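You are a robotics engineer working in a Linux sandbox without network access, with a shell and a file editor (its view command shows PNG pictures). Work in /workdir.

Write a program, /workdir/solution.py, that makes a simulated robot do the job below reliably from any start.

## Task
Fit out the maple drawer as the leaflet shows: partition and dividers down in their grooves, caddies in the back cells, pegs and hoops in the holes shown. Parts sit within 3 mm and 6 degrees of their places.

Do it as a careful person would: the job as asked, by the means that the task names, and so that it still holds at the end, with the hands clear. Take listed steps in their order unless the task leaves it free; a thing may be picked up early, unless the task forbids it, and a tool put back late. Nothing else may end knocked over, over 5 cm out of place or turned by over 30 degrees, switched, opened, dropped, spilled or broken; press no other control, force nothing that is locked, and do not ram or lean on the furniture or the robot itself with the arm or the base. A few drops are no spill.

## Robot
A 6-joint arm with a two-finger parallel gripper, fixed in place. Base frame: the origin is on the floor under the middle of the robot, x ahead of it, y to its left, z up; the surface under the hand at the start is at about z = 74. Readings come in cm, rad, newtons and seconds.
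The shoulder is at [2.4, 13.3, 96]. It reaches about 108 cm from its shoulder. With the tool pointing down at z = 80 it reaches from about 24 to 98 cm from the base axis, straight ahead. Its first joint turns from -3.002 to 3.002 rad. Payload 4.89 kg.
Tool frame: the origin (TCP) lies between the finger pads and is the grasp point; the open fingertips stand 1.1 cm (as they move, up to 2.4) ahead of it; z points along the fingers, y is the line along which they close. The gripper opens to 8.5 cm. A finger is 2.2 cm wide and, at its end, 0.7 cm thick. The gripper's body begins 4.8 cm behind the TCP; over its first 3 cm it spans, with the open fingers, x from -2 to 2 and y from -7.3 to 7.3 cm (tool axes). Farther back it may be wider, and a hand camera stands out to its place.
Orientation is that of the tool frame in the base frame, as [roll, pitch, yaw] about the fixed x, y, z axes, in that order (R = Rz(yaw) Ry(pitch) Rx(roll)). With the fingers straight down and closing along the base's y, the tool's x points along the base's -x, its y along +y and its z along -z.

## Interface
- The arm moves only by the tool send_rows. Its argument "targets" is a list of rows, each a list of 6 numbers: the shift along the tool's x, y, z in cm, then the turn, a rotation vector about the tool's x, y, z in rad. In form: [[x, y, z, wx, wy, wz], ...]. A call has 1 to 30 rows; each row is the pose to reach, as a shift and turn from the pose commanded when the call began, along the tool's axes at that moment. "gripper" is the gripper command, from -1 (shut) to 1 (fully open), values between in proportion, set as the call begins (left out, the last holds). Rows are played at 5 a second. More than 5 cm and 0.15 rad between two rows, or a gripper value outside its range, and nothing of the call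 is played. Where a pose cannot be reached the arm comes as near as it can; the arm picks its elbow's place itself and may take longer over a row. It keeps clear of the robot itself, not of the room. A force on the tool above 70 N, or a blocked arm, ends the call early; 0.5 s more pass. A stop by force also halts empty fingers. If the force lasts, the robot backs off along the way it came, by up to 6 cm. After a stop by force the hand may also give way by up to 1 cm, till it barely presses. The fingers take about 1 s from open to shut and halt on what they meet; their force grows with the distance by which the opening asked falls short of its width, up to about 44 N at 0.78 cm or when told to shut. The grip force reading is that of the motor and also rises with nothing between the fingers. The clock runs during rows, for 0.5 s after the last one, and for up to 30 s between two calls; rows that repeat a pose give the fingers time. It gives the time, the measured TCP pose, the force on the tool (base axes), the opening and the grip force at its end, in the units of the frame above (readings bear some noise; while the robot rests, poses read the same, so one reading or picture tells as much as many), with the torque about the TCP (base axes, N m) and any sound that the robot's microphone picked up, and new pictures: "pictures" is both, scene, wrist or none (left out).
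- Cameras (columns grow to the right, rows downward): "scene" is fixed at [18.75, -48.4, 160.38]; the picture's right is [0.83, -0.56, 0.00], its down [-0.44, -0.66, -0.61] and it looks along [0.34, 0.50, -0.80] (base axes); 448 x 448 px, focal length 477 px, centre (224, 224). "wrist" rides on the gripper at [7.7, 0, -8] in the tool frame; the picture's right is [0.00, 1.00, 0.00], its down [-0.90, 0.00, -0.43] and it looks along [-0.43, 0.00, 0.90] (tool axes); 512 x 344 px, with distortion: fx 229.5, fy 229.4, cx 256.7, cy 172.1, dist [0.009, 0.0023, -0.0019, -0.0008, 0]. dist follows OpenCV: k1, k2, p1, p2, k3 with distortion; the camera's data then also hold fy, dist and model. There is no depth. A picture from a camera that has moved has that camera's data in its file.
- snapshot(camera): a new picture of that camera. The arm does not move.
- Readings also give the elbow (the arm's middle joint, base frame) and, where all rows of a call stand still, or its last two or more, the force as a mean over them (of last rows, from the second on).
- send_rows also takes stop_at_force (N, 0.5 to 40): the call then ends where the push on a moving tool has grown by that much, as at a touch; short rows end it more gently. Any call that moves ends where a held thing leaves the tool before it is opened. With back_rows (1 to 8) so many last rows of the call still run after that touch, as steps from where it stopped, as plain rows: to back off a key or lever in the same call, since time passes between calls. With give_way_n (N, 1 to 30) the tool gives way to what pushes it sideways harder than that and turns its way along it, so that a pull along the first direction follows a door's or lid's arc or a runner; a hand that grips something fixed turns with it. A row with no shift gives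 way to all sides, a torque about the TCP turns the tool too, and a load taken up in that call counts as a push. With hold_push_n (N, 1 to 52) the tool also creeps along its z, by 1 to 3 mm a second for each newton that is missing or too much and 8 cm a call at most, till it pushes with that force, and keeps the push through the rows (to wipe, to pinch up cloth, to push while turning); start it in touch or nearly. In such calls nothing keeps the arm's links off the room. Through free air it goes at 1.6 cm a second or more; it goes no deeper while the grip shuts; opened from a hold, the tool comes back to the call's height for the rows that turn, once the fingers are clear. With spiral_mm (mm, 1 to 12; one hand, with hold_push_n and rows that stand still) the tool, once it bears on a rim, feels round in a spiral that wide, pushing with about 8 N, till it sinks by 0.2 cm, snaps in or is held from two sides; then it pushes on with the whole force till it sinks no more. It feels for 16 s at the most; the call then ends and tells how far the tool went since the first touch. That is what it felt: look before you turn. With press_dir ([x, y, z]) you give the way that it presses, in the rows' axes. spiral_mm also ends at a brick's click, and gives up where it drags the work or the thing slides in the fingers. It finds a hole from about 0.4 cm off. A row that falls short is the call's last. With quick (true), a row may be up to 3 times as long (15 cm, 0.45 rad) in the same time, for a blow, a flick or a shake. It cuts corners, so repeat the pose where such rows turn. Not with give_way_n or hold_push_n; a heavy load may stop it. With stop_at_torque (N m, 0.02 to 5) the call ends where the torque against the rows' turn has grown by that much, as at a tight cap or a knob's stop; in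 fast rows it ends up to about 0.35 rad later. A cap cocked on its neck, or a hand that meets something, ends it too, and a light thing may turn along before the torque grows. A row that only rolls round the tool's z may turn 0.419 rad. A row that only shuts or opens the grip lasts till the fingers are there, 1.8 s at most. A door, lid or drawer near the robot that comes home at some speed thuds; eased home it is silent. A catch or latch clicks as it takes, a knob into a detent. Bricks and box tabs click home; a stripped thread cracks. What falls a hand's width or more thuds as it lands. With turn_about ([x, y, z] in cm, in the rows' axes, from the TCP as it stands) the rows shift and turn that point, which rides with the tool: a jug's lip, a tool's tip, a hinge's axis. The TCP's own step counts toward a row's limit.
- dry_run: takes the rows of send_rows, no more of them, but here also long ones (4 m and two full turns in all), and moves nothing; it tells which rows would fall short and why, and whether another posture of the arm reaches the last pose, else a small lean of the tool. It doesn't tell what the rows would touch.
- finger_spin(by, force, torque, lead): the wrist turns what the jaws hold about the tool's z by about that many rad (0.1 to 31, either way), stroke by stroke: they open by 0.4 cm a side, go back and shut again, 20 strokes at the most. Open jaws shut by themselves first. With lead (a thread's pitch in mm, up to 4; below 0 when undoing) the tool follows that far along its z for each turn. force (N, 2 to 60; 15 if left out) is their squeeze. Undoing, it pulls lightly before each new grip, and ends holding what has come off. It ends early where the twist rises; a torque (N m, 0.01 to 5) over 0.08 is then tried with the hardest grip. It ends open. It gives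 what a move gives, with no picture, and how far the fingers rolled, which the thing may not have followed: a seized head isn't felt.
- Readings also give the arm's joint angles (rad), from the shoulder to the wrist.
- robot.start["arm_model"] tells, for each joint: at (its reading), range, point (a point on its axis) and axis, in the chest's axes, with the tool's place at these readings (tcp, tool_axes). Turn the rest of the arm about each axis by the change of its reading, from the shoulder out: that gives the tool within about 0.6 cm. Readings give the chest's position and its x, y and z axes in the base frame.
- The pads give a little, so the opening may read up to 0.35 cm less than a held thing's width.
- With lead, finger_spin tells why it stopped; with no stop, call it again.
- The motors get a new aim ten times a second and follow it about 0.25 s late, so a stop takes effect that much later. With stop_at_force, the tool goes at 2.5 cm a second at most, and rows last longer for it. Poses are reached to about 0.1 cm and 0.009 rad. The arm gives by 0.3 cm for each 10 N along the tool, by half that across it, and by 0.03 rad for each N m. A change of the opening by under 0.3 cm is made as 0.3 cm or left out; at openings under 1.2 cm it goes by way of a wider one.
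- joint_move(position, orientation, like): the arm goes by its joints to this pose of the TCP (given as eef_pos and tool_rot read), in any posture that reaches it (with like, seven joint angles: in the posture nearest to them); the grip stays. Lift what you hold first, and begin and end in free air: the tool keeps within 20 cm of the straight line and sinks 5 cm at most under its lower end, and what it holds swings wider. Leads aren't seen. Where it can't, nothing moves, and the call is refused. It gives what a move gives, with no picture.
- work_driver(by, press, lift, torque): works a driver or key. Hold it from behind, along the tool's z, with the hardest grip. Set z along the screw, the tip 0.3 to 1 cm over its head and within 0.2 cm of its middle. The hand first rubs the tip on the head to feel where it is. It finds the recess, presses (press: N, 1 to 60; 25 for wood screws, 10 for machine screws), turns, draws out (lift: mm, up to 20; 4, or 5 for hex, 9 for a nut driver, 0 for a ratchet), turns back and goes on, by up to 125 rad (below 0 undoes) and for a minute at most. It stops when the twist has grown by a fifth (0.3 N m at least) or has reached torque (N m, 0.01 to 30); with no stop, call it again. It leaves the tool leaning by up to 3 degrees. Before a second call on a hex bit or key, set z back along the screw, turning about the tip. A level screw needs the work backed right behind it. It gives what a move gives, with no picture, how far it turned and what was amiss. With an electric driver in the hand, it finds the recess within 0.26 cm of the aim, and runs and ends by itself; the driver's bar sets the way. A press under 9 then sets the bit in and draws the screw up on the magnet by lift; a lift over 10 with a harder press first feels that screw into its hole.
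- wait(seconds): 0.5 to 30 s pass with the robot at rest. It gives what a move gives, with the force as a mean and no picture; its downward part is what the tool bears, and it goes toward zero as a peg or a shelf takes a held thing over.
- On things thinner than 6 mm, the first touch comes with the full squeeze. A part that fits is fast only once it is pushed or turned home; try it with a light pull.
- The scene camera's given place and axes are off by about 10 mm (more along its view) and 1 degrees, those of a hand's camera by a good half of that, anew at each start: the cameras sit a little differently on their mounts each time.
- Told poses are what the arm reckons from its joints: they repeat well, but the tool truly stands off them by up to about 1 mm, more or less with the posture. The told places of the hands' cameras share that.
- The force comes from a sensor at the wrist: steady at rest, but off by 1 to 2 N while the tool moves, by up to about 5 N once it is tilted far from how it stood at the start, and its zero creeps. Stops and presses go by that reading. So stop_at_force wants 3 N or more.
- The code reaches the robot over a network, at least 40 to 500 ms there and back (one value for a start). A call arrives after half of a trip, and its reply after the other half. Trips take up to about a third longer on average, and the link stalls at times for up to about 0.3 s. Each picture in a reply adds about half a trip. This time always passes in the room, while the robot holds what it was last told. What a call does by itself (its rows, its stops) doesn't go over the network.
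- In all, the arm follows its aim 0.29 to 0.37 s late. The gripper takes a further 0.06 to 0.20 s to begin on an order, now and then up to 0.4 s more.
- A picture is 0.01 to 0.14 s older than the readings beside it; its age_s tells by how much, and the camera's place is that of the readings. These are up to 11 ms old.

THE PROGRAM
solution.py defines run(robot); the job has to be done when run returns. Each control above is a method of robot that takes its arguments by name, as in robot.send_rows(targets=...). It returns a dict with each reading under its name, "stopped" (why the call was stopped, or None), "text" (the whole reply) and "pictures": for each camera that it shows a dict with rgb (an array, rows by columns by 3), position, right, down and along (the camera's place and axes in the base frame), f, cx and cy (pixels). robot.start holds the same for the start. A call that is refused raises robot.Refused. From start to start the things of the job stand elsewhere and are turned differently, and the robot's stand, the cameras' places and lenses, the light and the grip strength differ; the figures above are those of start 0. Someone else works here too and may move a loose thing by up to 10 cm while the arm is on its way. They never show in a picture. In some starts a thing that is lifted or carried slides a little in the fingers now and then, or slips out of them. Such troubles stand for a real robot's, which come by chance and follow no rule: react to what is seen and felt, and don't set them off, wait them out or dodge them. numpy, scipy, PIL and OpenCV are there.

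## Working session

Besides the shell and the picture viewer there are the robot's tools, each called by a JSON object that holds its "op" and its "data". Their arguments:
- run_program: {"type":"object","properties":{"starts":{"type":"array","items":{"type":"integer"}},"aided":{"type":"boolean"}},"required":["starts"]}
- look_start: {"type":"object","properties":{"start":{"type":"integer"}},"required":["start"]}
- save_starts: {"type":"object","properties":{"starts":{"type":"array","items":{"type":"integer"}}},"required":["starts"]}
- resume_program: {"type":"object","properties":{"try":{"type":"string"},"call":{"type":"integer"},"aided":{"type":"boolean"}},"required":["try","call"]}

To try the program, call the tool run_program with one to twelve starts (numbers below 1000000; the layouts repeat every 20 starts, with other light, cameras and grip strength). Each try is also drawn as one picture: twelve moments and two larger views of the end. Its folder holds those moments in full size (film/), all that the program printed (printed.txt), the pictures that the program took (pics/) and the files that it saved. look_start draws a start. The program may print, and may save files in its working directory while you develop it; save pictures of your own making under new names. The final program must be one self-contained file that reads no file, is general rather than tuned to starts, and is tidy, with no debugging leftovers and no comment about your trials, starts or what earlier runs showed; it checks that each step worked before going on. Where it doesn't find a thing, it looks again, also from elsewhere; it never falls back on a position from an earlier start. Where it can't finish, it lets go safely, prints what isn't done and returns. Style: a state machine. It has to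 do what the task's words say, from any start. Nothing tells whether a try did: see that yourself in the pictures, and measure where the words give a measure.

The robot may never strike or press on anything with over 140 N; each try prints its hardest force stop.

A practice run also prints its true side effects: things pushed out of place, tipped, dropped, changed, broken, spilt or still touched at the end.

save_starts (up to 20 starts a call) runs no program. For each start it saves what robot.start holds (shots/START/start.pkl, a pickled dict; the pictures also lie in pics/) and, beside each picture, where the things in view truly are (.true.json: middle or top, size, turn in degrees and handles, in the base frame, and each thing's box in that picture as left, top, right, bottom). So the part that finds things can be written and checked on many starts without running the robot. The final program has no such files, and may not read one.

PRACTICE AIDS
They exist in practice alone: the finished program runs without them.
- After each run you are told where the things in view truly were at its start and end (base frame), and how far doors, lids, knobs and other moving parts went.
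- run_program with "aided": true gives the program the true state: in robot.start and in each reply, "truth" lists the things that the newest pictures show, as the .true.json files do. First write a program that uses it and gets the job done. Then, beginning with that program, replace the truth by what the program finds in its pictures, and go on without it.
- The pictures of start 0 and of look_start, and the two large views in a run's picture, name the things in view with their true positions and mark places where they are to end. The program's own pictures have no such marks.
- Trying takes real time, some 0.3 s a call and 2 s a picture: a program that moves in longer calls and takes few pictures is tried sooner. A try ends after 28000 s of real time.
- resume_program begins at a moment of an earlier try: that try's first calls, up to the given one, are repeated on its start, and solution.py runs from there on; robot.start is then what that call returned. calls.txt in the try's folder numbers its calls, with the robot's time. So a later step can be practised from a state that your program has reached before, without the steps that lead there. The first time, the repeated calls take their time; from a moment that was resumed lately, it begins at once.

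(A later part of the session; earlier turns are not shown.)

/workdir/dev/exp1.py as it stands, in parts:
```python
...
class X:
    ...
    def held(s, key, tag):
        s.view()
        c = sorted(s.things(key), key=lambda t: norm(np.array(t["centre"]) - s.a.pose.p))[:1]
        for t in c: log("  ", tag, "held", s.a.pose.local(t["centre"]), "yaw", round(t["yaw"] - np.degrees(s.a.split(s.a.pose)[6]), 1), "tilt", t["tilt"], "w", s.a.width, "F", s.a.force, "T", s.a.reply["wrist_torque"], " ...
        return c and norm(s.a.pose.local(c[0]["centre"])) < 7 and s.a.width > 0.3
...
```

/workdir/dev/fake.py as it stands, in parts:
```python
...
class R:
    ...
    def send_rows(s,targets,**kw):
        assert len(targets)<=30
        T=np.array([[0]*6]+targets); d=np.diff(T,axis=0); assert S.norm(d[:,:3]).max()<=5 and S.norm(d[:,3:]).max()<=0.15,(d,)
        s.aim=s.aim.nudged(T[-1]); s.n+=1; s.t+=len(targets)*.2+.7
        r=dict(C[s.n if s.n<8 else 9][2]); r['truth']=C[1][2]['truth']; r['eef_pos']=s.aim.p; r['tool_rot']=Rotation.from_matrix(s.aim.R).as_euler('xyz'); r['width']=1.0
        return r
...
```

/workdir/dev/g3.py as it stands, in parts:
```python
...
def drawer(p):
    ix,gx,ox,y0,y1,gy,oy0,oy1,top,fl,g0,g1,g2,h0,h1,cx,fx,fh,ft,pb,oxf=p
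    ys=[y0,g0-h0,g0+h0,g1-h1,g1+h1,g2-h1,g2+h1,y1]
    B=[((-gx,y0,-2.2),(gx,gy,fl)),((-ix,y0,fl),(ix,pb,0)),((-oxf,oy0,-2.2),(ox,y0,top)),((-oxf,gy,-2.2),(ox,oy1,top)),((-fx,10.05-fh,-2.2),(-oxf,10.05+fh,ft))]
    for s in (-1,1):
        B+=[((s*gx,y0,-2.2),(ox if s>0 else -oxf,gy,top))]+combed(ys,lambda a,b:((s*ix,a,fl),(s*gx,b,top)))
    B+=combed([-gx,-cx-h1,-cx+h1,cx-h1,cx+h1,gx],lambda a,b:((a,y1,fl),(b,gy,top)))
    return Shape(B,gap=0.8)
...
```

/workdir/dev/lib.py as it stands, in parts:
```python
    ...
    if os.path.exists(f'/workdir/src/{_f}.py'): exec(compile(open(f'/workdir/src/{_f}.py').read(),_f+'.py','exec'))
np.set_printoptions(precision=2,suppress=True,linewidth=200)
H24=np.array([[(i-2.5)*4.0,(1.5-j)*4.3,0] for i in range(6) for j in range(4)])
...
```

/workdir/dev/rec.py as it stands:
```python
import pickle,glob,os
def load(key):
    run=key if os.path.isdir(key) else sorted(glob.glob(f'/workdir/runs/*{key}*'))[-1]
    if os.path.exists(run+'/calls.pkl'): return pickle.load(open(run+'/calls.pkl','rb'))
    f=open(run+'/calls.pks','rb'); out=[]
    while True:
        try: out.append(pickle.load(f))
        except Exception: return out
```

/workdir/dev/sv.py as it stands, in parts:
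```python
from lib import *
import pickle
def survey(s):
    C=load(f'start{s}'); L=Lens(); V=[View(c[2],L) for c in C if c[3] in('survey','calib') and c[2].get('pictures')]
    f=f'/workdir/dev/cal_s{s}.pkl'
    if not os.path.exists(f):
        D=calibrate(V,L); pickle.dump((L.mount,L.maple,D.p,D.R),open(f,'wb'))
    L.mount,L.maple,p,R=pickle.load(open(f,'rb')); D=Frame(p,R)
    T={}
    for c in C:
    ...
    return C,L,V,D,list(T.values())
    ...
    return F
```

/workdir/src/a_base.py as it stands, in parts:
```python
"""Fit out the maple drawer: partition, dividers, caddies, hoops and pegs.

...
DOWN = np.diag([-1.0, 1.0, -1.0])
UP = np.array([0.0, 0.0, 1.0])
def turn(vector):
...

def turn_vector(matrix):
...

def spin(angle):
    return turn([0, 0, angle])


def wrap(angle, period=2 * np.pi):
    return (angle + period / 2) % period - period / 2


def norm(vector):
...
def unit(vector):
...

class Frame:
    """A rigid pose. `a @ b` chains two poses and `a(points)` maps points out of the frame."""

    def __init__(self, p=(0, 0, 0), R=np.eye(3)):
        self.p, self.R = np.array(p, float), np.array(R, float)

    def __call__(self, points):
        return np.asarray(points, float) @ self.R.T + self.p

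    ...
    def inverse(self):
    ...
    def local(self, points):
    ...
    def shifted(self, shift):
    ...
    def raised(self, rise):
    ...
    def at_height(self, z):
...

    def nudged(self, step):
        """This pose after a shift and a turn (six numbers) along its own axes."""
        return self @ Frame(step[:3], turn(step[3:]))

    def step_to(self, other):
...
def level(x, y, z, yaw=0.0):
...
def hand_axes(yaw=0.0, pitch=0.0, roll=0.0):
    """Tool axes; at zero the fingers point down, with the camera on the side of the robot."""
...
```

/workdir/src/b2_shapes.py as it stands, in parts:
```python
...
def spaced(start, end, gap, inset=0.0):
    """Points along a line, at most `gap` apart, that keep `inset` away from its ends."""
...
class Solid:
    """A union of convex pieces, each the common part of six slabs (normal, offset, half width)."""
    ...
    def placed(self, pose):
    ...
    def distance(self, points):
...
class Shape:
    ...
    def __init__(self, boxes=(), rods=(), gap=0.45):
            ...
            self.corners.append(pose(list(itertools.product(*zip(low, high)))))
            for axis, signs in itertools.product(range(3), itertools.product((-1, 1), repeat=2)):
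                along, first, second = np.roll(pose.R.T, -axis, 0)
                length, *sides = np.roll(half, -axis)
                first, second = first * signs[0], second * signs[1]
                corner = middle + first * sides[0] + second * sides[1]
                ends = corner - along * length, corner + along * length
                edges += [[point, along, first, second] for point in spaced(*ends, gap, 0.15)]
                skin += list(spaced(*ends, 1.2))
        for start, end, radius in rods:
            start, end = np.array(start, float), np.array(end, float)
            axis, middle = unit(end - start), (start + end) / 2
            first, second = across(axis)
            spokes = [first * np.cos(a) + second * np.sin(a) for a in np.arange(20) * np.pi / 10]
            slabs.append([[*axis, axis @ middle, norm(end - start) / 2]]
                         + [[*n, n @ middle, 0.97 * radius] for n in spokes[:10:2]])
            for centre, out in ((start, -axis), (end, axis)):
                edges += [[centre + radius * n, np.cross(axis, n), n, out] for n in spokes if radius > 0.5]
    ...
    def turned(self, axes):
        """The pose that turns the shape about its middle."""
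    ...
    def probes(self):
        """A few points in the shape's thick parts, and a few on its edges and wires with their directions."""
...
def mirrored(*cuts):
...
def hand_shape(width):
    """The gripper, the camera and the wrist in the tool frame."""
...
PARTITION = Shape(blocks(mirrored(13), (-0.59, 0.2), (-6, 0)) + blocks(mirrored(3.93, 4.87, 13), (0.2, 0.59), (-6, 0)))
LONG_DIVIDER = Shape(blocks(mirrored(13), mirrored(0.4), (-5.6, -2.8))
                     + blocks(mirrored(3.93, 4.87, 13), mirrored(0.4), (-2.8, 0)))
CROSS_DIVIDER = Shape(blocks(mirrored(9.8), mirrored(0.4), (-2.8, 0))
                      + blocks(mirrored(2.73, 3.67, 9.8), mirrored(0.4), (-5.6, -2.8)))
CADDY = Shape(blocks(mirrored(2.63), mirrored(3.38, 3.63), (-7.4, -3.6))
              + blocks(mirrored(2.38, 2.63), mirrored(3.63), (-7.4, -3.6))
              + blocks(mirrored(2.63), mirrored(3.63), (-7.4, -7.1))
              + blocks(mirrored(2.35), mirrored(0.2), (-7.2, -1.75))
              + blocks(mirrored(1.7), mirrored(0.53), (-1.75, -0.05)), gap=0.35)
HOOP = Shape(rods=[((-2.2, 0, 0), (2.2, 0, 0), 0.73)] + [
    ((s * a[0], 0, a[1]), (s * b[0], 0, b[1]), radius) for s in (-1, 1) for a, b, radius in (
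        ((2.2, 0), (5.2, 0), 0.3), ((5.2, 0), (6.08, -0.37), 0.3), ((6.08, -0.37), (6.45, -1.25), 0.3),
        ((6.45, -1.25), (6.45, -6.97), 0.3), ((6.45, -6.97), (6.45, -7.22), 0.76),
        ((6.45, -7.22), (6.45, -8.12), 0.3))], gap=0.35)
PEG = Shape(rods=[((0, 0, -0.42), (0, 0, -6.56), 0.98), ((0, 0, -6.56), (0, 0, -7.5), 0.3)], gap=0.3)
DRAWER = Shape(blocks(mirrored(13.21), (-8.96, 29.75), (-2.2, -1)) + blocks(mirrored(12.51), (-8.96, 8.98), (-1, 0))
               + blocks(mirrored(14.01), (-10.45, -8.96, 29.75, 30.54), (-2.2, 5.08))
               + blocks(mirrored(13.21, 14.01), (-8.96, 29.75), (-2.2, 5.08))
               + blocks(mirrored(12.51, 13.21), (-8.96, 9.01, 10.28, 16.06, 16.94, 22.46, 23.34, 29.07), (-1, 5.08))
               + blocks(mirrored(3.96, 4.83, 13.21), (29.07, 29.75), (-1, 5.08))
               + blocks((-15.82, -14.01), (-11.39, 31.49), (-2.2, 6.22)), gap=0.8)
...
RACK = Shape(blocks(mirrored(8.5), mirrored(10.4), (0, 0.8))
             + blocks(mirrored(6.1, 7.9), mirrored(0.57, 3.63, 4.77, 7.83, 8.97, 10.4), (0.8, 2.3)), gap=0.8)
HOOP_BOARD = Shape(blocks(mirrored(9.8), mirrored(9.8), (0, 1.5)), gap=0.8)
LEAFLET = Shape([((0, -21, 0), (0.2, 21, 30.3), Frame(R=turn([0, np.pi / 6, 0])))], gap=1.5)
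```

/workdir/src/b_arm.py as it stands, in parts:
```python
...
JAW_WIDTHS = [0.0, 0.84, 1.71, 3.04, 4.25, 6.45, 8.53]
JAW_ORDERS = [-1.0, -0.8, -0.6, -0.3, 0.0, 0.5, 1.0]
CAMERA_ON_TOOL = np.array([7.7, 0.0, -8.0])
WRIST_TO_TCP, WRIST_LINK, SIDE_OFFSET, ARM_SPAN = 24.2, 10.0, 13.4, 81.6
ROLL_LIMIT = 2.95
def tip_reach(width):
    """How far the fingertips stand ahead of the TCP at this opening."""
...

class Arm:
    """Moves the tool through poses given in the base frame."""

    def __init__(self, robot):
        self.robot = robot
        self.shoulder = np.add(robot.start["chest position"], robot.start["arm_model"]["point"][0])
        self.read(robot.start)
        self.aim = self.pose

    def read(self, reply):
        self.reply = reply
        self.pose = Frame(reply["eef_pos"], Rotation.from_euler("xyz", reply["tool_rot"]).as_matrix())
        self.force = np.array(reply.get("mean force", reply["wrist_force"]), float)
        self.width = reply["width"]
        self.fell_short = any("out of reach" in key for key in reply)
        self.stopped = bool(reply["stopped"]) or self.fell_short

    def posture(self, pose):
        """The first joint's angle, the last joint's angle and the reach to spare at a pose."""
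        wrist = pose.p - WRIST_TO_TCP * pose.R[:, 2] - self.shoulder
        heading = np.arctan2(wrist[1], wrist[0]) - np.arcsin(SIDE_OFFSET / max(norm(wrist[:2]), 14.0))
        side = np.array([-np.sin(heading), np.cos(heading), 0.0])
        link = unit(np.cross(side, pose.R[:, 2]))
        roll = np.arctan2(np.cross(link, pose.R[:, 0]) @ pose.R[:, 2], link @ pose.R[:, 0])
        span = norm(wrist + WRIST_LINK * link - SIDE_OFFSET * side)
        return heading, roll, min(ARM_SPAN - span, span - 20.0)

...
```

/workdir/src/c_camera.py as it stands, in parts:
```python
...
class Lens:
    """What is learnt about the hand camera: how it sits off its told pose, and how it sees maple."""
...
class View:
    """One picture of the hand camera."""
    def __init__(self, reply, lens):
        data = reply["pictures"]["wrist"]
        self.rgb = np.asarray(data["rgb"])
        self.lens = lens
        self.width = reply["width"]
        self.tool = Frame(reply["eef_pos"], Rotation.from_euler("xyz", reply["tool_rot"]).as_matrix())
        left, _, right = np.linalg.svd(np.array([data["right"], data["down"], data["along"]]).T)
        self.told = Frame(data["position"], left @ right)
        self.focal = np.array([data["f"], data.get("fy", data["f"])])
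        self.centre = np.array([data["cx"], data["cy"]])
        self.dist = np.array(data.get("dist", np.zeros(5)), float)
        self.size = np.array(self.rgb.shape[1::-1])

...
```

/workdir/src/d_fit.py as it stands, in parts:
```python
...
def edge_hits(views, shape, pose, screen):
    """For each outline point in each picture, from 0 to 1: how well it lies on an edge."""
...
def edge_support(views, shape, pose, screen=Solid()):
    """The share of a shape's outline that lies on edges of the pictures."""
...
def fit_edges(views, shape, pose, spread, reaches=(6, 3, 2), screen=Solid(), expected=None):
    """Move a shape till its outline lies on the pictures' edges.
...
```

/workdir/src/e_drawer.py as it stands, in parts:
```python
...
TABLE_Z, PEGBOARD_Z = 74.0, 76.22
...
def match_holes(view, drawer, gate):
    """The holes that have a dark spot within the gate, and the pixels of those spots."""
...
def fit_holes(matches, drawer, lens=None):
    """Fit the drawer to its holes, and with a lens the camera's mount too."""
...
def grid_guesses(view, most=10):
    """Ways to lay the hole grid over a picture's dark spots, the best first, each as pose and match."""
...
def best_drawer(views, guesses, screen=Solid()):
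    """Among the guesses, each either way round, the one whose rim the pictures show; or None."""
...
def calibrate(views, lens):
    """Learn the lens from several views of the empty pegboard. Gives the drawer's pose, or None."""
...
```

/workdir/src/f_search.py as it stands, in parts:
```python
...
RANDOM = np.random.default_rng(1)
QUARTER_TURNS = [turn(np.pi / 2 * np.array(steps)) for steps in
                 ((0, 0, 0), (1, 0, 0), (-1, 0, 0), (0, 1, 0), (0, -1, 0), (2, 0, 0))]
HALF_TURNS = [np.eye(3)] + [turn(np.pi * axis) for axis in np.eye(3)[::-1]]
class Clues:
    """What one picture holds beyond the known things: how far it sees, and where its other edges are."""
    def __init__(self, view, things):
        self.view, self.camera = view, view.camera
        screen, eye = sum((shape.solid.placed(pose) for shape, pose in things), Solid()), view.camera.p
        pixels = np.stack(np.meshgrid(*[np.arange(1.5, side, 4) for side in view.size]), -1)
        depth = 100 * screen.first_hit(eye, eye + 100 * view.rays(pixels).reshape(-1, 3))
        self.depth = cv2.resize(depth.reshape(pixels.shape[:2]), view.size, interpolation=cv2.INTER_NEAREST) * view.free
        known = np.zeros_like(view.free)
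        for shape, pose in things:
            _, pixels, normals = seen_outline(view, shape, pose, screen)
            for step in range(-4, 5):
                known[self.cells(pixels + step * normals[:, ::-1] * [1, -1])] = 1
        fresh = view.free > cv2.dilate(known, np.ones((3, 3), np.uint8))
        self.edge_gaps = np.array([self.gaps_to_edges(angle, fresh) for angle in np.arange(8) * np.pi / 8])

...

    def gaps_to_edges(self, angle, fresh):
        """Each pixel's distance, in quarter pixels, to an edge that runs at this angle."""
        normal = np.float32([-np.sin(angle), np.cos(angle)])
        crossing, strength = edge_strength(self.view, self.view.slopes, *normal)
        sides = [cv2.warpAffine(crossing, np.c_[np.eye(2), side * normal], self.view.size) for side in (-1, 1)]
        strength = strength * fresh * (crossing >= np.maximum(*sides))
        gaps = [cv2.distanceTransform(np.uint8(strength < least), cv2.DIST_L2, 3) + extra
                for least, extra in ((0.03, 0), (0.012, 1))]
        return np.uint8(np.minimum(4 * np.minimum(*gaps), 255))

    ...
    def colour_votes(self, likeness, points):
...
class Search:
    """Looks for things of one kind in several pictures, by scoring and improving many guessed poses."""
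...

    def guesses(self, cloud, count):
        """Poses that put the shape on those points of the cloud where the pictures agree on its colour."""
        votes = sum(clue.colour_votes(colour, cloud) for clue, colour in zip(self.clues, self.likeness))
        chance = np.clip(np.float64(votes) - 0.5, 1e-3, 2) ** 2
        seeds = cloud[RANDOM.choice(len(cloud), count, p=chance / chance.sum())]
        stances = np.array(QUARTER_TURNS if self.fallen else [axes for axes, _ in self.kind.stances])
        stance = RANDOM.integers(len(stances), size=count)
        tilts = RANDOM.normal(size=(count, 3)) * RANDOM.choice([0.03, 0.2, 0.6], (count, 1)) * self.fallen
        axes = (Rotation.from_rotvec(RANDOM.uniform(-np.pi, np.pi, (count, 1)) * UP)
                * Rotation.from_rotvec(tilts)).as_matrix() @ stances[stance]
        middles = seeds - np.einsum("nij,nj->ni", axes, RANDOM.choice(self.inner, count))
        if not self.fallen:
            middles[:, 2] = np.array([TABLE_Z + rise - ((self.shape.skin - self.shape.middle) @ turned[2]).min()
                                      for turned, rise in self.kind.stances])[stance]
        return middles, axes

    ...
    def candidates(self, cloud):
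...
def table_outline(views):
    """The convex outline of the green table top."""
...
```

View /workdir/runs/008_start28/film.png

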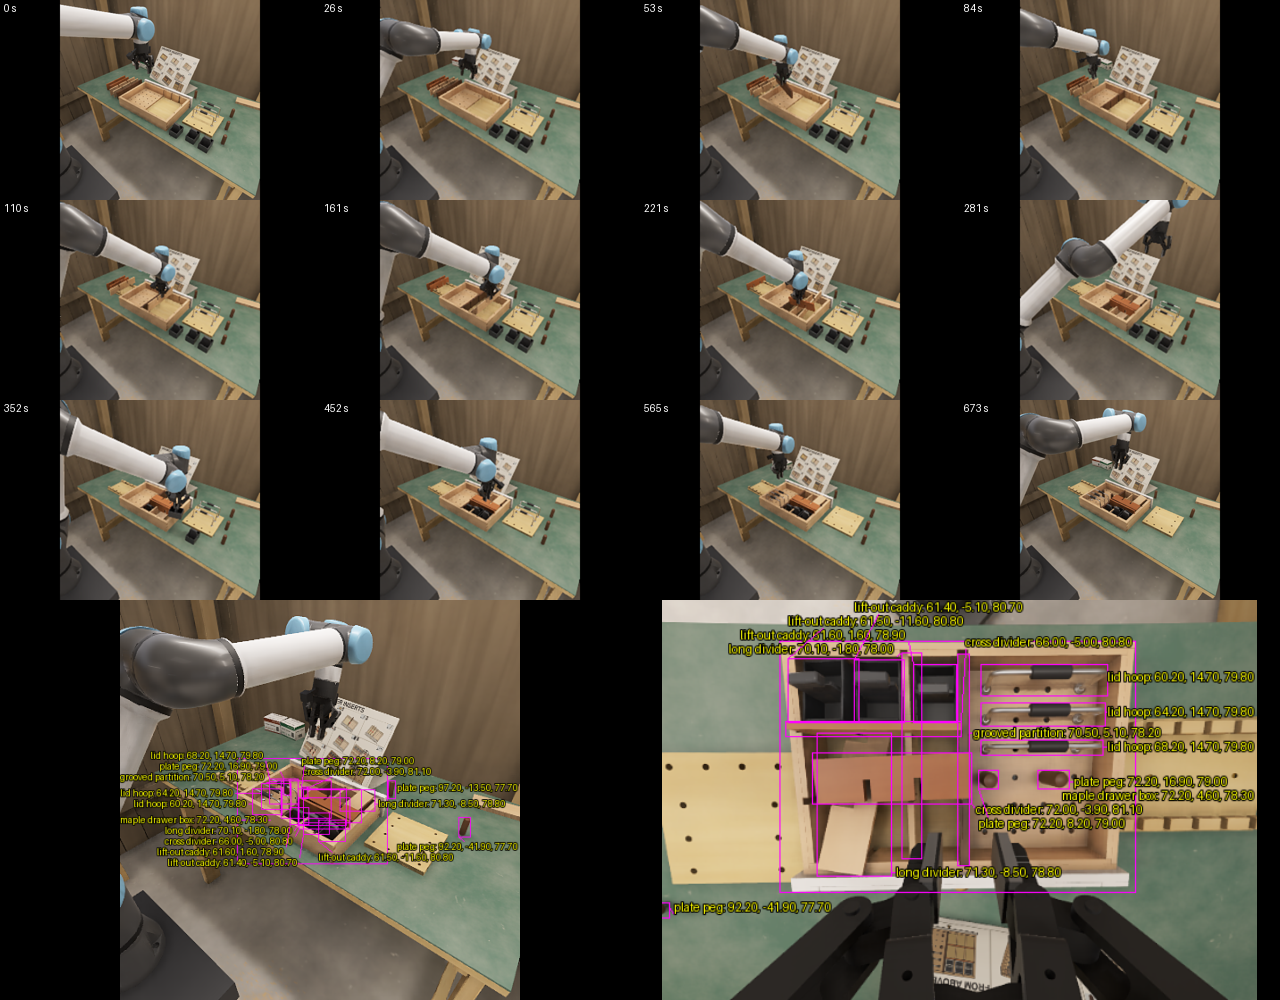

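```bash
cd /workdir; python - <<'E'
import re
s=open('src/b2_shapes.py').read()
s=s.replace("""                skin += list(spaced(*ends, 1.2))
""","""            ticks = [np.linspace(a, b, 2 + int(abs(b - a) / 1.3)) for a, b in zip(low, high)]
            grid = np.stack(np.meshgrid(*ticks), -1).reshape(-1, 3)
            skin += list(pose(grid[((grid == low) | (grid == high)).any(1)]))
""")
open('src/b2_shapes.py','w').write(s)
s=open('src/b_arm.py').read()
s=s[:s.index("    def posture")]+'''    def links(self, pose):
        """The wrist's middle, and the directions of its short link and of its offset to the side."""
        wrist = pose.p - WRIST_TO_TCP * pose.R[:, 2]
        x, y, _ = wrist - self.shoulder
        heading = np.arctan2(y, x) - np.arcsin(SIDE_OFFSET / max(np.hypot(x, y), 14.0))
        side = np.array([-np.sin(heading), np.cos(heading), 0.0])
        return wrist, unit(np.cross(side, pose.R[:, 2])), side

    def wrist_points(self, pose):
        wrist, link, side = self.links(pose)
        return wrist + np.cumsum([0 * link, WRIST_LINK * link, -SIDE_OFFSET * side], 0)

    def posture(self, pose):
        """The first joint's angle, the last joint's angle and the reach to spare at a pose."""
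        wrist, link, side = self.links(pose)
        roll = np.arctan2(np.cross(link, pose.R[:, 0]) @ pose.R[:, 2], link @ pose.R[:, 0])
        span = norm(wrist + WRIST_LINK * link - SIDE_OFFSET * side - self.shoulder)
        return np.arctan2(-side[0], side[1]), roll, min(ARM_SPAN - span, span - 20.0)

    def reaches(self, pose, spare=0.7):
        _, roll, reach = self.posture(pose)
        return reach > spare and abs(roll) < ROLL_LIMIT

    def drawn_in(self, pose):
        """The pose, moved toward the shoulder as far as it takes to reach it."""
        inward = unit((self.shoulder - pose.p) * [1, 1, 0])
        poses = (pose.shifted(inward * way) for way in range(30))
        return next((other for other in poses if self.posture(other)[2] > 0.7), pose)

    def split(self, pose):
        """A pose as position, lean and a yaw counted the way the last joint can turn."""
        lean = unit(np.cross(-UP, pose.R[:, 2])) * angle(-UP, pose.R[:, 2])
        yaw = Frame(R=turn(-lean) @ pose.R @ DOWN).yaw
        heading, roll, _ = self.posture(pose)
        return np.r_[pose.p, lean, heading - roll + wrap(yaw - heading + roll)]

    def between(self, start, end, stride, swing):
        a, b = self.split(start), self.split(end)
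        count = max(norm(b[:3] - a[:3]) / stride, (norm(b[3:6] - a[3:6]) + abs(b[6] - a[6])) / swing)
        count = max(1, int(np.ceil(count)))
        steps = [a + (b - a) * (k + 1) / count for k in range(count)]
        return [Frame(s[:3], turn(s[3:6]) @ spin(s[6]) @ DOWN) for s in steps]

    def play(self, poses, **options):
        rows = [[float(value) for value in self.aim.step_to(pose)] for pose in poses]
        self.read(self.robot.send_rows(targets=rows, **options))
        if "on the row's line" in (self.reply["stopped"] or ""):
            way = unit(poses[-1].p - self.aim.p)
            self.aim = self.aim.shifted(way * ((self.pose.p - self.aim.p) @ way))
        else:
            self.aim = self.pose if self.stopped or "hold_push_n" in options else poses[-1]
        return not self.stopped

    def move(self, *waypoints, stride=4.5, swing=0.13, rest=1, width=None, **options):
        """Go through the waypoints on straight lines; False if the arm was stopped on the way."""
        poses, start = [], self.aim
        for waypoint in waypoints:
            poses += self.between(start, waypoint, stride, swing)
            start = waypoint
        poses += [start] * rest
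        if width is not None:
            options["gripper"] = float(np.interp(width, JAW_WIDTHS, JAW_ORDERS))
        while poses:
            count = 1
            while count < min(30, len(poses)) and norm(self.aim.step_to(poses[count])[3:]) < 2.0:
                count += 1
            batch, poses = poses[:count], poses[count:]
            if not self.play(batch, **options):
                return False
        return True

    def feel(self, pose, force=5.0):
        """Go slowly toward a pose; False if something was touched first."""
        return self.move(pose, stride=0.5, stop_at_force=force)

    def jaws(self, width):
        return self.move(rest=3, width=width)

    def settle(self, pose, tolerances):
        """Go to a pose till the tool's turn is right. The motors ignore tiny turns, so it swings in each time."""
        for sign in (1, -1, 1, -1):
            if not self.move(pose @ Frame(R=turn([0, 0.012 * sign, 0.02 * sign])), pose, stride=2.5, rest=2):
                return False
            if self.turned_as(pose, tolerances):
                break
        return True

    def turned_as(self, pose, tolerances):
        return bool((np.abs(turn_vector(pose.R @ self.pose.R.T)) < tolerances).all())
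'''
s=s.replace('''        self.pose = Frame(reply["eef_pos"], Rotation.from_euler("xyz", reply["tool_rot"]).as_matrix())
''','''        self.pose = tool_pose(reply)
''').replace('''class Arm:''','''def tool_pose(reply):
    return Frame(reply["eef_pos"], Rotation.from_euler("xyz", reply["tool_rot"]).as_matrix())


class Arm:''').replace('''        self.fell_short = any("out of reach" in key for key in reply)
        self.stopped = bool(reply["stopped"]) or self.fell_short
''','''        self.stopped = bool(reply["stopped"]) or any("out of reach" in key for key in reply)
''')
open('src/b_arm.py','w').write(s)
s=open('src/a_base.py').read()
s=s.replace('''class Frame:''','''def angle(first, second):
    return np.arctan2(norm(np.cross(first, second)), first @ second)


class Frame:''').replace('''def spin(angle):
    return turn([0, 0, angle])''','''def spin(yaw):
    return turn([0, 0, yaw])''').replace('''def wrap(angle, period=2 * np.pi):
    return (angle + period / 2) % period - period / 2''','''def wrap(yaw):
    return (yaw + np.pi) % (2 * np.pi) - np.pi''').replace('''    def nudged(''','''    def backed(self, way):
        return self.shifted(-way * self.R[:, 2])

    def nudged(''')
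open('src/a_base.py','w').write(s)
s=open('src/c_camera.py').read()
s=s.replace('''Frame(reply["eef_pos"], Rotation.from_euler("xyz", reply["tool_rot"]).as_matrix())''','tool_pose(reply)')
open('src/c_camera.py','w').write(s)
s=open('src/f_search.py').read()
s=s.replace("self.gaps_to_edges(angle, fresh) for angle in","self.gaps_to_edges(slant, fresh) for slant in").replace("def gaps_to_edges(self, angle, fresh)","def gaps_to_edges(self, slant, fresh)").replace("-np.sin(angle), np.cos(angle)","-np.sin(slant), np.cos(slant)")
open('src/f_search.py','w').write(s)
E
python - <<'E'
import sys; sys.path.insert(0,'/workdir/dev')
from rec import load
import collections
c=collections.Counter(); keys=collections.Counter()
import glob
for r in sorted(glob.glob('/workdir/runs/008*'))[:12]:
    for n,kw,rep,tag in load(r):
        if rep.get('stopped'):
            import re
            c[re.sub(r'\d+','N',rep['stopped'])]+=1
        keys.update(rep.keys())
for k,v in c.most_common(): print(v,k)
print(keys)
E
grep -l snapshot runs/*/calls.txt | head
```

```text
236 stopped in row N: the force on the tool changed by as much as was asked; the commanded pose now lies on the row's line, as far along as the tool got
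53 stopped in row N: it sank and bears again, or is held from two sides; the commanded pose is now the measured one
5 stopped in row N: the held thing left the tool; the commanded pose is now the measured one
1 stopped in row N: the force on the tool passed its limit at N N (the readings are from after the stop); the commanded pose is now the measured one
Counter({'stopped': 2854, 'text': 2854, 'clock': 2854, 'eef_pos': 2854, 'tool_rot': 2854, 'wrist_force': 2854, 'wrist_torque': 2854, 'width': 2854, 'gripper_force': 2854, 'joint angles': 2854, 'elbow': 2854, 'chest position': 2854, 'chest axes': 2854, 'truth': 2854, 'pictures': 2854, "joints allow a turn about the tool's z of": 2842, 'mean force': 1792, 'stops so far': 149, 'stopped in row 3': 109, 'the tool went since the first touch': 99, 'stopped in row 10': 56, 'stopped in row 16': 35, 'stopped in row 5': 33, 'stopped in row 4': 27, 'stopped in row 2': 16, 'arm_model': 12, 'out of reach, approached as far as the arm can': 9, 'stopped in row 6': 8, 'stopped in row 17': 4, 'stopped in row 7': 3, 'stopped in row 11': 2, 'stopped in row 12': 1, 'heard': 1, 'stopped in row 15': 1})
```

```bash
cd /workdir; cat > src/g_world.py <<'E'


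# ------------------------------------------------------------------------------ the parts and their places

Grip = collections.namedtuple("Grip", "tool width cost")
Slot = collections.namedtuple("Slot", "kind pose name")
X, Y, Z = np.eye(3)
BOTH_WAYS = [Frame(), level(0, 0, 0, np.pi)]


def grips(point, closing, width, depths, swings, shifts=(0.0,), approach=-Z, cost=0.0):
    """Tool poses in a part's frame: the fingertips pass the point by a depth, swung about the closing line."""
    found = []
    for depth, swing, shift, side in itertools.product(depths, mirrored(*swings) + [0], shifts, (1, -1)):
        y, z = side * closing, turn(swing * closing) @ approach
        x = np.cross(y, z)
        place = point + shift * np.cross(y, approach) + (depth - tip_reach(width)) * z
        found.append(Grip(Frame(place, np.c_[x, y, z]), width,
                          cost + abs(swing) + 1.5 * (depths[0] - depth) + 0.3 * abs(shift - shifts[0])))
    return found


def board_grips(thickness, shift):
    return grips([0, 0, -1.0], Y, thickness, (1.4, 0.5), (0.35, 0.7), (shift, -2.2, 2.2, -6.8, 6.8))


class Kind:
    """A sort of thing: its looks, how it rests (axes, rise over the table), is held and goes into its place."""

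    def __init__(self, shape, colour, rise=0.0, holds=(), turns=BOTH_WAYS, entry=6.1):
        self.shape, self.colour, self.turns, self.entry = shape, colour, turns, entry
        self.stances = [(np.eye(3), rise)] + [(QUARTER_TURNS[3], 0.0)] * (shape is PEG)
        self.grips = sorted(holds, key=lambda grip: grip.cost)
        self.pinned = entry < 2


PARTITIONS = Kind(PARTITION, ((0.17, -0.1, -1.2), (0.07, 0.12, 0.4)), 0.8, board_grips(1.2, 0), [Frame()])
LONGS = Kind(LONG_DIVIDER, ((0.1, -0.1, -0.55), (0.08, 0.09, 0.42)), 0.8, board_grips(0.8, 0))
CROSSES = Kind(CROSS_DIVIDER, ((0.34, -0.26, -0.92), (0.07, 0.11, 0.35)), 0.8, board_grips(0.8, 1.3))
CADDIES = Kind(CADDY, ((-0.12, 0.19, -1.35), (0.05, 0.05, 0.55)), 0.0,
               grips([0, 0, -0.9], Y, 1.2, (1.1, 0.5), (0.3, 0.6, 0.85))
               + grips([0, 0, -0.9], X, 3.4, (0.9, 0.5), (0.3, 0.6, 0.85), cost=2.0))
HOOPS = Kind(HOOP, ((-0.09, 0.16, -0.85), (0.05, 0.06, 0.3)), 0.6,
             [grip for roll in (0, -0.3, 0.3, -0.6, 0.6, -0.9, 0.9)
              for grip in grips([0, 0, 0], turn(roll * X) @ Y, 1.43, (1.35, 0.6), (0.3, 0.6),
                                approach=turn(roll * X) @ -Z, cost=abs(roll))]
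             + [grip for side in (-1, 1)
                for grip in grips([6.45 * side, 0, -2.6], X, 0.6, (0.7, 0.3, 0.1), (0.4, 0.7, 0.95, 1.15), cost=3.0)],
             entry=0.9)
PEGS = Kind(PEG, ((0.17, -0.09, -1.03), (0.08, 0.1, 0.33)), 0.0,
            grips([0, 0, -1.3], Y, 1.97, (0.8,), (0.25, 0.5))
            + grips([0, 0, -2.0], Y, 1.97, (0.6, 0.35, 0.15), (0.5, 0.8, 0.95, 1.1, 1.25), cost=0.5),
            [level(0, 0, 0, yaw) for yaw in np.arange(24) * np.pi / 12], entry=0.9)
FIXTURES = [Kind(LEAFLET, ((-0.06, 0.14, 0), (0.06, 0.07, 0.25))),
            Kind(HOOP_BOARD, ((-0.04, -0.08, -0.05), (0.035, 0.045, 0.2)))]
BOARDS = [PARTITIONS, LONGS, CROSSES]

# The leaflet's steps in their order, in the drawer's frame.
SLOTS = ([Slot(PARTITIONS, level(0, 9.645, 5.0), "partition")]
         + [Slot(LONGS, level(0, y, 4.6), "long divider") for y in (16.5, 22.905)]
         + [Slot(CROSSES, level(x, 19.73, 4.6, np.pi / 2), "cross divider") for x in (4.4, -4.4)]
         + [Slot(CADDIES, level(8.65, y, 6.4, np.pi / 2), "caddy") for y in (13.17, 19.7, 26.17)]
         + [Slot(HOOPS, level(x, 0, 7.25, np.pi / 2), "hoop") for x in (10, 6, 2)]
         + [Slot(PEGS, level(x, y, 6.6), "peg") for x in (-2, -10) for y in (6.45, -2.15)])
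STOCK = collections.Counter(FIXTURES + [slot.kind for slot in SLOTS])


class Part:
    """A thing that has been found. One that lies askew keeps its pictures, as one alone does not place it."""

    def __init__(self, kind, pose, askew=False, views=()):
        self.kind, self.shape, self.pose, self.slot = kind, kind.shape, pose, None
        self.askew, self.views = askew, list(views) if askew else []

    @property
    def middle(self):
        return self.pose(self.shape.middle)


# ------------------------------------------------------------------------------ what is known of the table

SEEN = 0.48
RESTING = np.array([0.5, 0.5, 0.03, 0.003, 0.003, 0.1])
ASKEW = np.array([0.5, 0.5, 0.5, 0.1, 0.1, 0.1])


def along(axes, spread):
    """A spread of shifts and turns, given along other axes."""
    return np.sqrt(np.reshape(spread, (2, 3)) ** 2 @ axes ** 2).ravel()


def solid_of(things):
    return sum((shape.solid.placed(pose) for shape, pose in things), Solid())


def rolled_level(pose):
    """A round thing's pose, turned about its own z so that its y is level."""
    return pose @ level(0, 0, 0, np.arctan2(pose.R[2, 1], pose.R[2, 0]) if abs(pose.R[2, 2]) < 0.99 else 0)


class World:
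    def __init__(self):
        self.lens, self.drawer, self.table, self.rack, self.parts = Lens(), None, None, None, []

    def things(self, without=None):
        things = [(DRAWER, self.drawer), (RACK, self.rack)]
        things += [(part.shape, part.pose) for part in self.parts if part is not without]
        return [(shape, pose) for shape, pose in things if pose]

    def screen(self, without=None):
        return solid_of(self.things(without))

    def missing(self, kind):
        return STOCK[kind] - sum(part.kind is kind for part in self.parts)

    def empty_slots(self):
        return [slot for slot in SLOTS if all(part.slot is not slot for part in self.parts)]

    def goals(self, slot):
        return [self.drawer @ slot.pose @ way for way in slot.kind.turns]

    def misfit(self, pose, slot):
        """How a pose lies off a slot: the shift along the slot's axes, and the angle."""
        goal = min(self.goals(slot), key=lambda goal: norm(goal.step_to(pose)[3:]))
        off = angle(pose.R[:, 2], UP) if slot.kind is PEGS else norm(goal.step_to(pose)[3:])
        return (self.drawer @ slot.pose).local(pose.p), off

    def seated(self, pose, slot):
        shift, off = self.misfit(pose, slot)
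        return norm(shift) < 0.35 and off < 0.08

    def track_drawer(self, views):
        """Follow the drawer, and the parts in it; False if it is not where it was."""
        screen = solid_of(self.things()[1:])
        pose = fit_edges(views, DRAWER, self.drawer, [0.5, 0.5, 0, 0, 0, 0.03], (6, 3, 2), screen)
        matches = [match_holes(view, pose, 0.25) for view in views]
        log("   drawer edges", self.drawer.step_to(pose)[[0, 1, 5]] * [1, 1, 1000], "sup %.2f" % edge_support(views, DRAWER, pose, screen), [len(m.holes) for m in matches])  #dev
        if edge_support(views, DRAWER, pose, screen) < 0.4:
            return False
        if sum(len(match.holes) for match in matches) >= 5:
            log("   holes-edges", pose.step_to(fit_holes(matches, pose))[[0, 1, 5]] * [1, 1, 1000])  #dev
            pose = fit_holes(matches, pose)
        self.move_drawer(pose)
        return True

    def move_drawer(self, pose):
        for part in self.parts:
            if part.slot:
                part.pose = pose @ self.drawer.inverse() @ part.pose
        self.drawer = pose

    def find_drawer(self, views):
        pose = best_drawer(views, [pose for view in views for pose, _ in grid_guesses(view)])
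        if pose:
            self.move_drawer(pose)
        return bool(pose) and self.track_drawer(views)

    def track(self, part, views):
        """Follow a part in new pictures; False if they do not show it where it was."""
        screen = self.screen(part)
        spread = ASKEW if part.askew else along(part.pose.R, RESTING)
        pose = fit_edges(part.views + views, part.shape, part.pose, spread, (7, 4, 2), screen)
        support = edge_support(views, part.shape, pose, screen)
        log("   track", nm(part), "sup %.2f n %d" % (support, len(edge_hits(views, part.shape, pose, screen))), "step", pose.p - part.pose.p, "%.3f" % norm(part.pose.step_to(pose)[3:]), "err", terr(part, pose))  #dev
        if support > SEEN:
            part.pose = rolled_level(pose) if part.kind is PEGS else pose
            part.views = (part.views + views)[-5:] if part.askew else []
        return support > SEEN

    def in_sight(self, part, views):
        return len(edge_hits(views, part.shape, part.pose, self.screen(part))) > 60

    def update(self, views, around=None):
        """Check all that the pictures should show, and look for what is missing, around a point if given."""
        if not self.track_drawer(views):
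            self.find_drawer(views)
        self.parts = [part for part in self.parts if not self.in_sight(part, views) or self.track(part, views)]
        low, high = (self.table.min_bound, self.table.max_bound) if around is None else (around[:2] - 18, around[:2] + 18)
        cloud = RANDOM.uniform((*low, TABLE_Z + 0.3), (*high, TABLE_Z + 10), (100000, 3))
        cloud = cloud[(self.table.find_simplex(cloud[:, :2]) >= 0) | (around is not None)]
        for askew, kind in itertools.product((False, False, True), STOCK):
            if self.missing(kind) and not (askew and kind in FIXTURES):
                self.find(kind, views, cloud, askew)
        boards = [part for part in self.parts if part.kind in BOARDS and not part.slot and not part.askew]
        if not self.rack and len(boards) == 5:
            self.rack = level(*np.mean([part.pose.p[:2] for part in boards], 0), TABLE_Z, boards[0].pose.yaw)

    def find(self, kind, views, cloud, askew):
        things, screen = self.things(), self.screen()
        search = Search([Clues(view, things) for view in views], kind, askew)
        found = [self.polished(search, views, pose, screen) for pose in search.candidates(cloud)]
        log("  find", nm(Part(kind, None)), askew, ["%.2f/%.1f" % (s, norm(terr(p, p.pose))) + "*" * p.askew for s, p in sorted(found, key=lambda e: -e[0])[:STOCK[kind] + 3]])  #dev
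        for merit, part in sorted(found, key=lambda entry: -entry[0]):
            inner = part.pose(kind.shape.probes[0])
            if merit > SEEN and self.missing(kind) and np.mean(self.screen().distance(inner) < 0) < 0.15:
                slots = [slot for slot in self.empty_slots() if slot.kind is kind and self.seated(part.pose, slot)]
                part.slot = slots[0] if slots else None
                self.parts.append(part)

    def polished(self, search, views, pose, screen):
        """A guess, fitted to the edges and turned the right way round, and how well it is borne out."""
        shape = search.shape

        def fitted(start, free):
            return fit_edges(views, shape, start, ASKEW if free else along(start.R, RESTING), (3, 2), screen)

        def evidence(other):
            return (edge_hits(views, shape, other, screen) - 0.4).sum() + 2 * other.R[2, 2]

        pose = fitted(pose, search.fallen)
        support, askew = edge_support(views, shape, pose, screen), search.fallen
        if support > 0.7 * SEEN:
            ways = [pose @ shape.turned(axes) for axes in HALF_TURNS]
            pose = fitted(max(ways, key=evidence), askew)
            support, loose = edge_support(views, shape, pose, screen), fitted(pose, True)
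            if edge_support(views, shape, loose, screen) > support + 0.1:
                pose, support, askew = loose, edge_support(views, shape, loose, screen), True
        part = Part(search.kind, rolled_level(pose) if shape is PEG else pose, askew, views)
        return support * (search.colour_share(pose) > 0.1), part

    def track_held(self, part, view):
        """Follow a part in the fingers, where it may have slid; False if the picture does not show it."""
        hold, screen = view.tool.inverse() @ part.pose, self.screen(part)

        def fitted(start, spread, reaches):
            pose = fit_edges([view], part.shape, start, along(hold.R, spread), reaches, screen)
            return edge_support([view], part.shape, pose, screen), pose

        slid = [0.4, 0.15, 0.4, 0.01, 0.08, 0.02]
        support, pose = fitted(part.pose, [0.08, 0.15, 0.02, 0.004, 0.003, 0.02], (4, 2, 2))
        steps = RANDOM.normal(size=(1 if support > SEEN else 30, 6)) * [0.8, 0, 0.8, 0, 0.25, 0] * (support <= SEEN)
        better, other = max((fitted(view.tool.nudged(step) @ hold, slid, (9, 5, 3, 2)) for step in steps),
                            key=lambda entry: entry[0])
        log("   held", nm(part), "sup %.2f/%.2f" % (support, better), "step", *[(view.tool.inverse() @ p @ hold.inverse()).step_to(Frame()) * [-1, -1, -1, -1000, -1000, -1000] for p in (pose, other)], "err", terr(part, pose))  #dev
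        if better > support + 0.08:
            support, pose = better, other
        if support > 0.85 * SEEN:
            part.pose = pose
        return support > 0.85 * SEEN
E
python - <<'E'
s=open('/workdir/src/f_search.py').read()
s=s.replace('''    def guesses(self''','''    def colour_share(self, pose):
        """From -1 to 1: how well the pictures have the shape's colour where it would be."""
        inner = np.float32(pose(self.shape.probes[0]))
        votes = np.float64([clue.colour_votes(colour, inner) for clue, colour in zip(self.clues, self.likeness)])
        return votes.sum() / max(np.count_nonzero(votes), 1)

    def guesses(self''')
open('/workdir/src/f_search.py','w').write(s)
E
cat > src/h_plan.py <<'E'


# ------------------------------------------------------------------------------ planning

HOVER = 6.5
SIGHT = np.array([-0.3, 0.0, 0.954])
Plan = collections.namedtuple("Plan", "cost part grip pick opening")


class Obstacles:
    """The table and the things on it."""

    def __init__(self, things):
        self.solid = solid_of(things)
        self.skin = np.concatenate([pose(shape.skin) for shape, pose in things] + [np.zeros((1, 3))])

    def gap(self, shape, pose):
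        """About how far a shape at this pose stays from everything."""
        points, skin = pose(shape.skin), pose.local(self.skin)
        skin = skin[(np.abs(skin - shape.middle) < shape.size / 2 + 1.5).all(1)]
        low = points[points[:, 2] < TABLE_Z + 11]
        near = self.solid.near(pose(shape.middle), norm(shape.size) / 2)
        return min(shape.solid.distance(skin).min(initial=9), near.distance(low).min(initial=9),
                   points[:, 2].min() - TABLE_Z)

    @staticmethod
    def cells(points):
        return tuple(np.clip(points[:, :2] + 100.5, 0, 259).astype(int).T)

    @functools.cached_property
    def heights(self):
        heights = np.full((260, 260), TABLE_Z, np.float32)
        np.maximum.at(heights, self.cells(self.skin), self.skin[:, 2])
        return ndimage.maximum_filter(heights, 5)

    def rise(self, points):
        """How far these points have to go up to be over everything."""
        return (self.heights[self.cells(points)] - points[:, 2]).max()


class Planner:
    """Chooses grips and ways that the arm reaches and that keep clear of things."""

    def __init__(self, arm, world):
        self.arm, self.world = arm, world

    def strain(self, tool, lift):
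        """How awkward a pose of the tool is; infinite if the arm cannot work there."""
        lean = angle(tool.R[:, 2], -UP)
        if lean > 1.3 or not all(self.arm.reaches(pose) for pose in (tool, tool.backed(HOVER), tool.raised(lift))):
            return np.inf
        return 2 * lean ** 2 + 0.5 * lean + 0.04 * self.arm.posture(tool)[1] ** 2

    def crowding(self, tool, widths, obstacles):
        """How near the hand comes to things at a pose and on its way there; infinite if it would touch."""
        gap = min(obstacles.gap(hand_shape(round(width, 1)), tool.backed(back))
                  for width, back in [(width, 0) for width in widths] + [(max(widths), 2), (max(widths), 5)])
        wrist = self.arm.wrist_points(tool)
        if gap < 0.1 or min(obstacles.solid.distance(wrist).min(), wrist[:, 2].min() - TABLE_Z) < 7.5:
            return np.inf
        return 1.5 * max(1.2 - gap, 0) ** 2

    def best_tool(self, tools, widths, obstacles, lift, bound=np.inf):
        """The cost and the pose of the best of these tool poses, if it costs less than the bound."""
        best = bound, None
        costs = [self.strain(tool, lift) + 0.15 * norm(self.arm.aim.step_to(tool)[3:]) for tool in tools]
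        for index in np.argsort(costs):
            if costs[index] < best[0]:
                cost = costs[index] + self.crowding(tools[index], widths, obstacles)
                best = (cost, tools[index]) if cost < best[0] else best
        return best

    def place(self, part, hold, width, goals, obstacles=None, bound=np.inf):
        """The cost and the tool's pose for putting a part, held this way, on the best of the goals."""
        tools = [goal @ hold.inverse() for goal in goals]
        obstacles = obstacles or Obstacles(self.world.things(part))
        return self.best_tool(tools, [width + 1], obstacles, part.kind.entry + 1, bound)

    def pick(self, part, goals):
        """The best plan for taking a part so that it can be put on one of the goals, or None."""
        best, obstacles = Plan(np.inf, *[None] * 4), Obstacles(self.world.things(part))
        turns = part.kind.turns if part.kind is PEGS else [Frame()]
        for grip, (spare, extra) in itertools.product(part.kind.grips, ((2.0, 0.0), (1.1, 0.8))):
            tools, opening = [part.pose @ way @ grip.tool for way in turns], grip.width + spare
            bound = best.cost - grip.cost - extra
            if bound <= 0 or part.shape.solid.distance(grip.tool(hand_shape(round(opening, 1)).skin)).min() < 0.15:
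                continue
            taking, tool = self.best_tool(tools, [grip.width, opening], obstacles, 3, bound)
            if tool:
                putting, end = self.place(part, grip.tool.inverse(), grip.width, goals, obstacles, bound - taking)
                best = Plan(grip.cost + extra + taking + putting, part, grip, tool, opening) if end else best
        return best if best.part else None

    def route(self, end, held=None):
        """Waypoints that take the hand, and a part in it, over everything to a pose."""
        start, obstacles = self.arm.aim, Obstacles(self.world.things(held))
        body = np.concatenate([hand_shape(width).skin for width in (0.0, 5.0)])
        if held:
            body = np.concatenate([body, self.arm.pose.local(held.pose(held.shape.skin))])
        height = min(start.p[2], end.p[2])
        for _ in range(4):
            over = [self.arm.drawn_in(pose.at_height(max(height, pose.p[2]))) for pose in (start, end)]
            path = [over[0]] + self.arm.between(*over, 2.0, 0.1)
            rises = [pose.p[2] + obstacles.rise(pose(body)) + 1.5 for pose in path]
            if all(rise < pose.p[2] + 0.3 for rise, pose in zip(rises, path)):
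                break
            height = max(rises)
        return over

    def viewpoint(self, eye, target, yaw):
        """A pose of the tool that puts the camera at the eye, or as near as it gets, looking at the target."""
        inward = unit((self.arm.shoulder - eye) * [1, 1, 0])
        for way in range(0, 60, 2):
            place, axes = eye + way * inward, hand_axes(yaw)
            sight, wanted = axes @ SIGHT, unit(target - place)
            axes = turn(unit(np.cross(sight, wanted)) * angle(sight, wanted)) @ axes
            pose = Frame(place - axes @ CAMERA_ON_TOOL, axes)
            if self.arm.reaches(pose, 1.5):
                return pose
        return None
E
cat > src/i_job.py <<'E'


# ------------------------------------------------------------------------------ the job

# Camera places, points to look at and yaws of the hand that cover the table within the arm's reach.
SURVEY = [((48, 15, 124), (60, 15), 0), ((36, -24, 114), (42, -22), -0.3), ((55, -6, 112), (58, -8), -1.5),
          ((58, -32, 112), (61, -38), -1.5), ((66, -28, 112), (83, -28), -0.3), ((68, 6, 114), (88, 2), 0),
          ((70, 30, 112), (68, 42), 1.4), ((46, 54, 112), (60, 44), 0.3)]
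CLOSE_VIEWS = [((0, -8, 25), 1.4), ((-12, 0, 23), 0), ((0, -3, 25), -1.4)]


class Stuck(Exception):
    """The job cannot go on."""


class Job:
    """The state machine. Each state is a method that returns the next state, or None at the end."""

    def __init__(self, robot):
        self.robot, self.arm, self.world = robot, Arm(robot), World()
        self.planner = Planner(self.arm, self.world)
        self.tries = collections.Counter()
        self.slot = self.part = self.plan = self.hold = self.target = self.last_seen = None

    def run(self):
        state = self.survey
        try:
            while state:
                self.robot.tag = state.__name__; log("%6.1f" % self.arm.reply["clock"], state.__name__, self.slot.name if self.slot else "", self.arm.pose.p, "w", self.arm.width)  #dev
                state = state()
        except (Stuck, self.robot.Refused) as trouble:
            self.give_up(trouble)

    # Helpers of the states.

    def count(self, what, most):
        """Count another try at something for the present slot."""
        key = what, SLOTS.index(self.slot) if self.slot else None
        self.tries[key] += 1
        if self.tries[key] > most:
            raise Stuck(f"could not {what}")
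        return self.tries[key]

    def picture(self):
        self.arm.read(self.robot.snapshot(camera="wrist"))
        set_truth(self.arm.reply)  #dev
        self.holding()
        return View(self.arm.reply, self.world.lens)

    def holding(self):
        """Whether the part is still in the fingers; it is taken to move with them."""
        if self.hold and self.arm.width > 0.25:
            self.part.pose = self.arm.pose @ self.hold
        return bool(self.hold) and self.arm.width > 0.25

    def travel(self, end, width=None):
        first, second = self.planner.route(end, self.part if self.holding() else None)
        return self.arm.move(first, first, second, end, rest=2, width=width)

    def look_from(self, eye, target, yaw):
        pose = self.planner.viewpoint(np.array(eye, float), np.array(target, float), yaw)
        if pose:
            self.travel(self.planner.route(pose, self.part if self.holding() else None)[1])
        return self.picture()

    def look_over_table(self, attempt=1):
        shift = np.array([-4, 5, 3]) * (attempt - 1)
        return [self.look_from(eye + shift, (*target, PEGBOARD_Z), yaw) for eye, target, yaw in SURVEY]

    def look_around(self, point, radius=13, height=29):
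        heading = self.arm.posture(Frame(point, DOWN))[0]
        target = np.r_[point[:2], TABLE_Z + 3]
        yaws = heading + np.array([-1.9, 0, 1.9]) * (1 if self.arm.split(self.arm.aim)[6] < heading else -1)
        return [self.look_from(target + spin(yaw) @ [-radius, 0, height], target, yaw) for yaw in yaws]

    def let_go(self):
        self.hold = None
        self.arm.jaws(self.arm.width + 1.0)
        self.arm.move(self.arm.aim.backed(2), self.arm.aim.backed(HOVER + 1), stride=2.0, rest=2)

    def lose(self):
        """Forget the part, and note where to look for it."""
        log("   LOSE", self.arm.pose.p, self.arm.reply["stopped"], self.arm.reply.get("heard"))  #dev
        self.last_seen, self.hold = self.part.middle, None
        self.world.parts.remove(self.part)
        return self.search

    def height(self):
        """How far the held part is above its goal."""
        return self.arm.pose.p[2] - self.target.p[2]

    def aim_at_slot(self):
        """Set the tool's target for the held part from what is known now; False if there is none."""
        self.hold = self.arm.pose.inverse() @ self.part.pose
        self.target = self.planner.place(self.part, self.hold, self.arm.width, self.world.goals(self.slot))[1]
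        return bool(self.target)

    def measure(self):
        """Look at the held part and the drawer together; False if either is not as expected."""
        view = self.picture()
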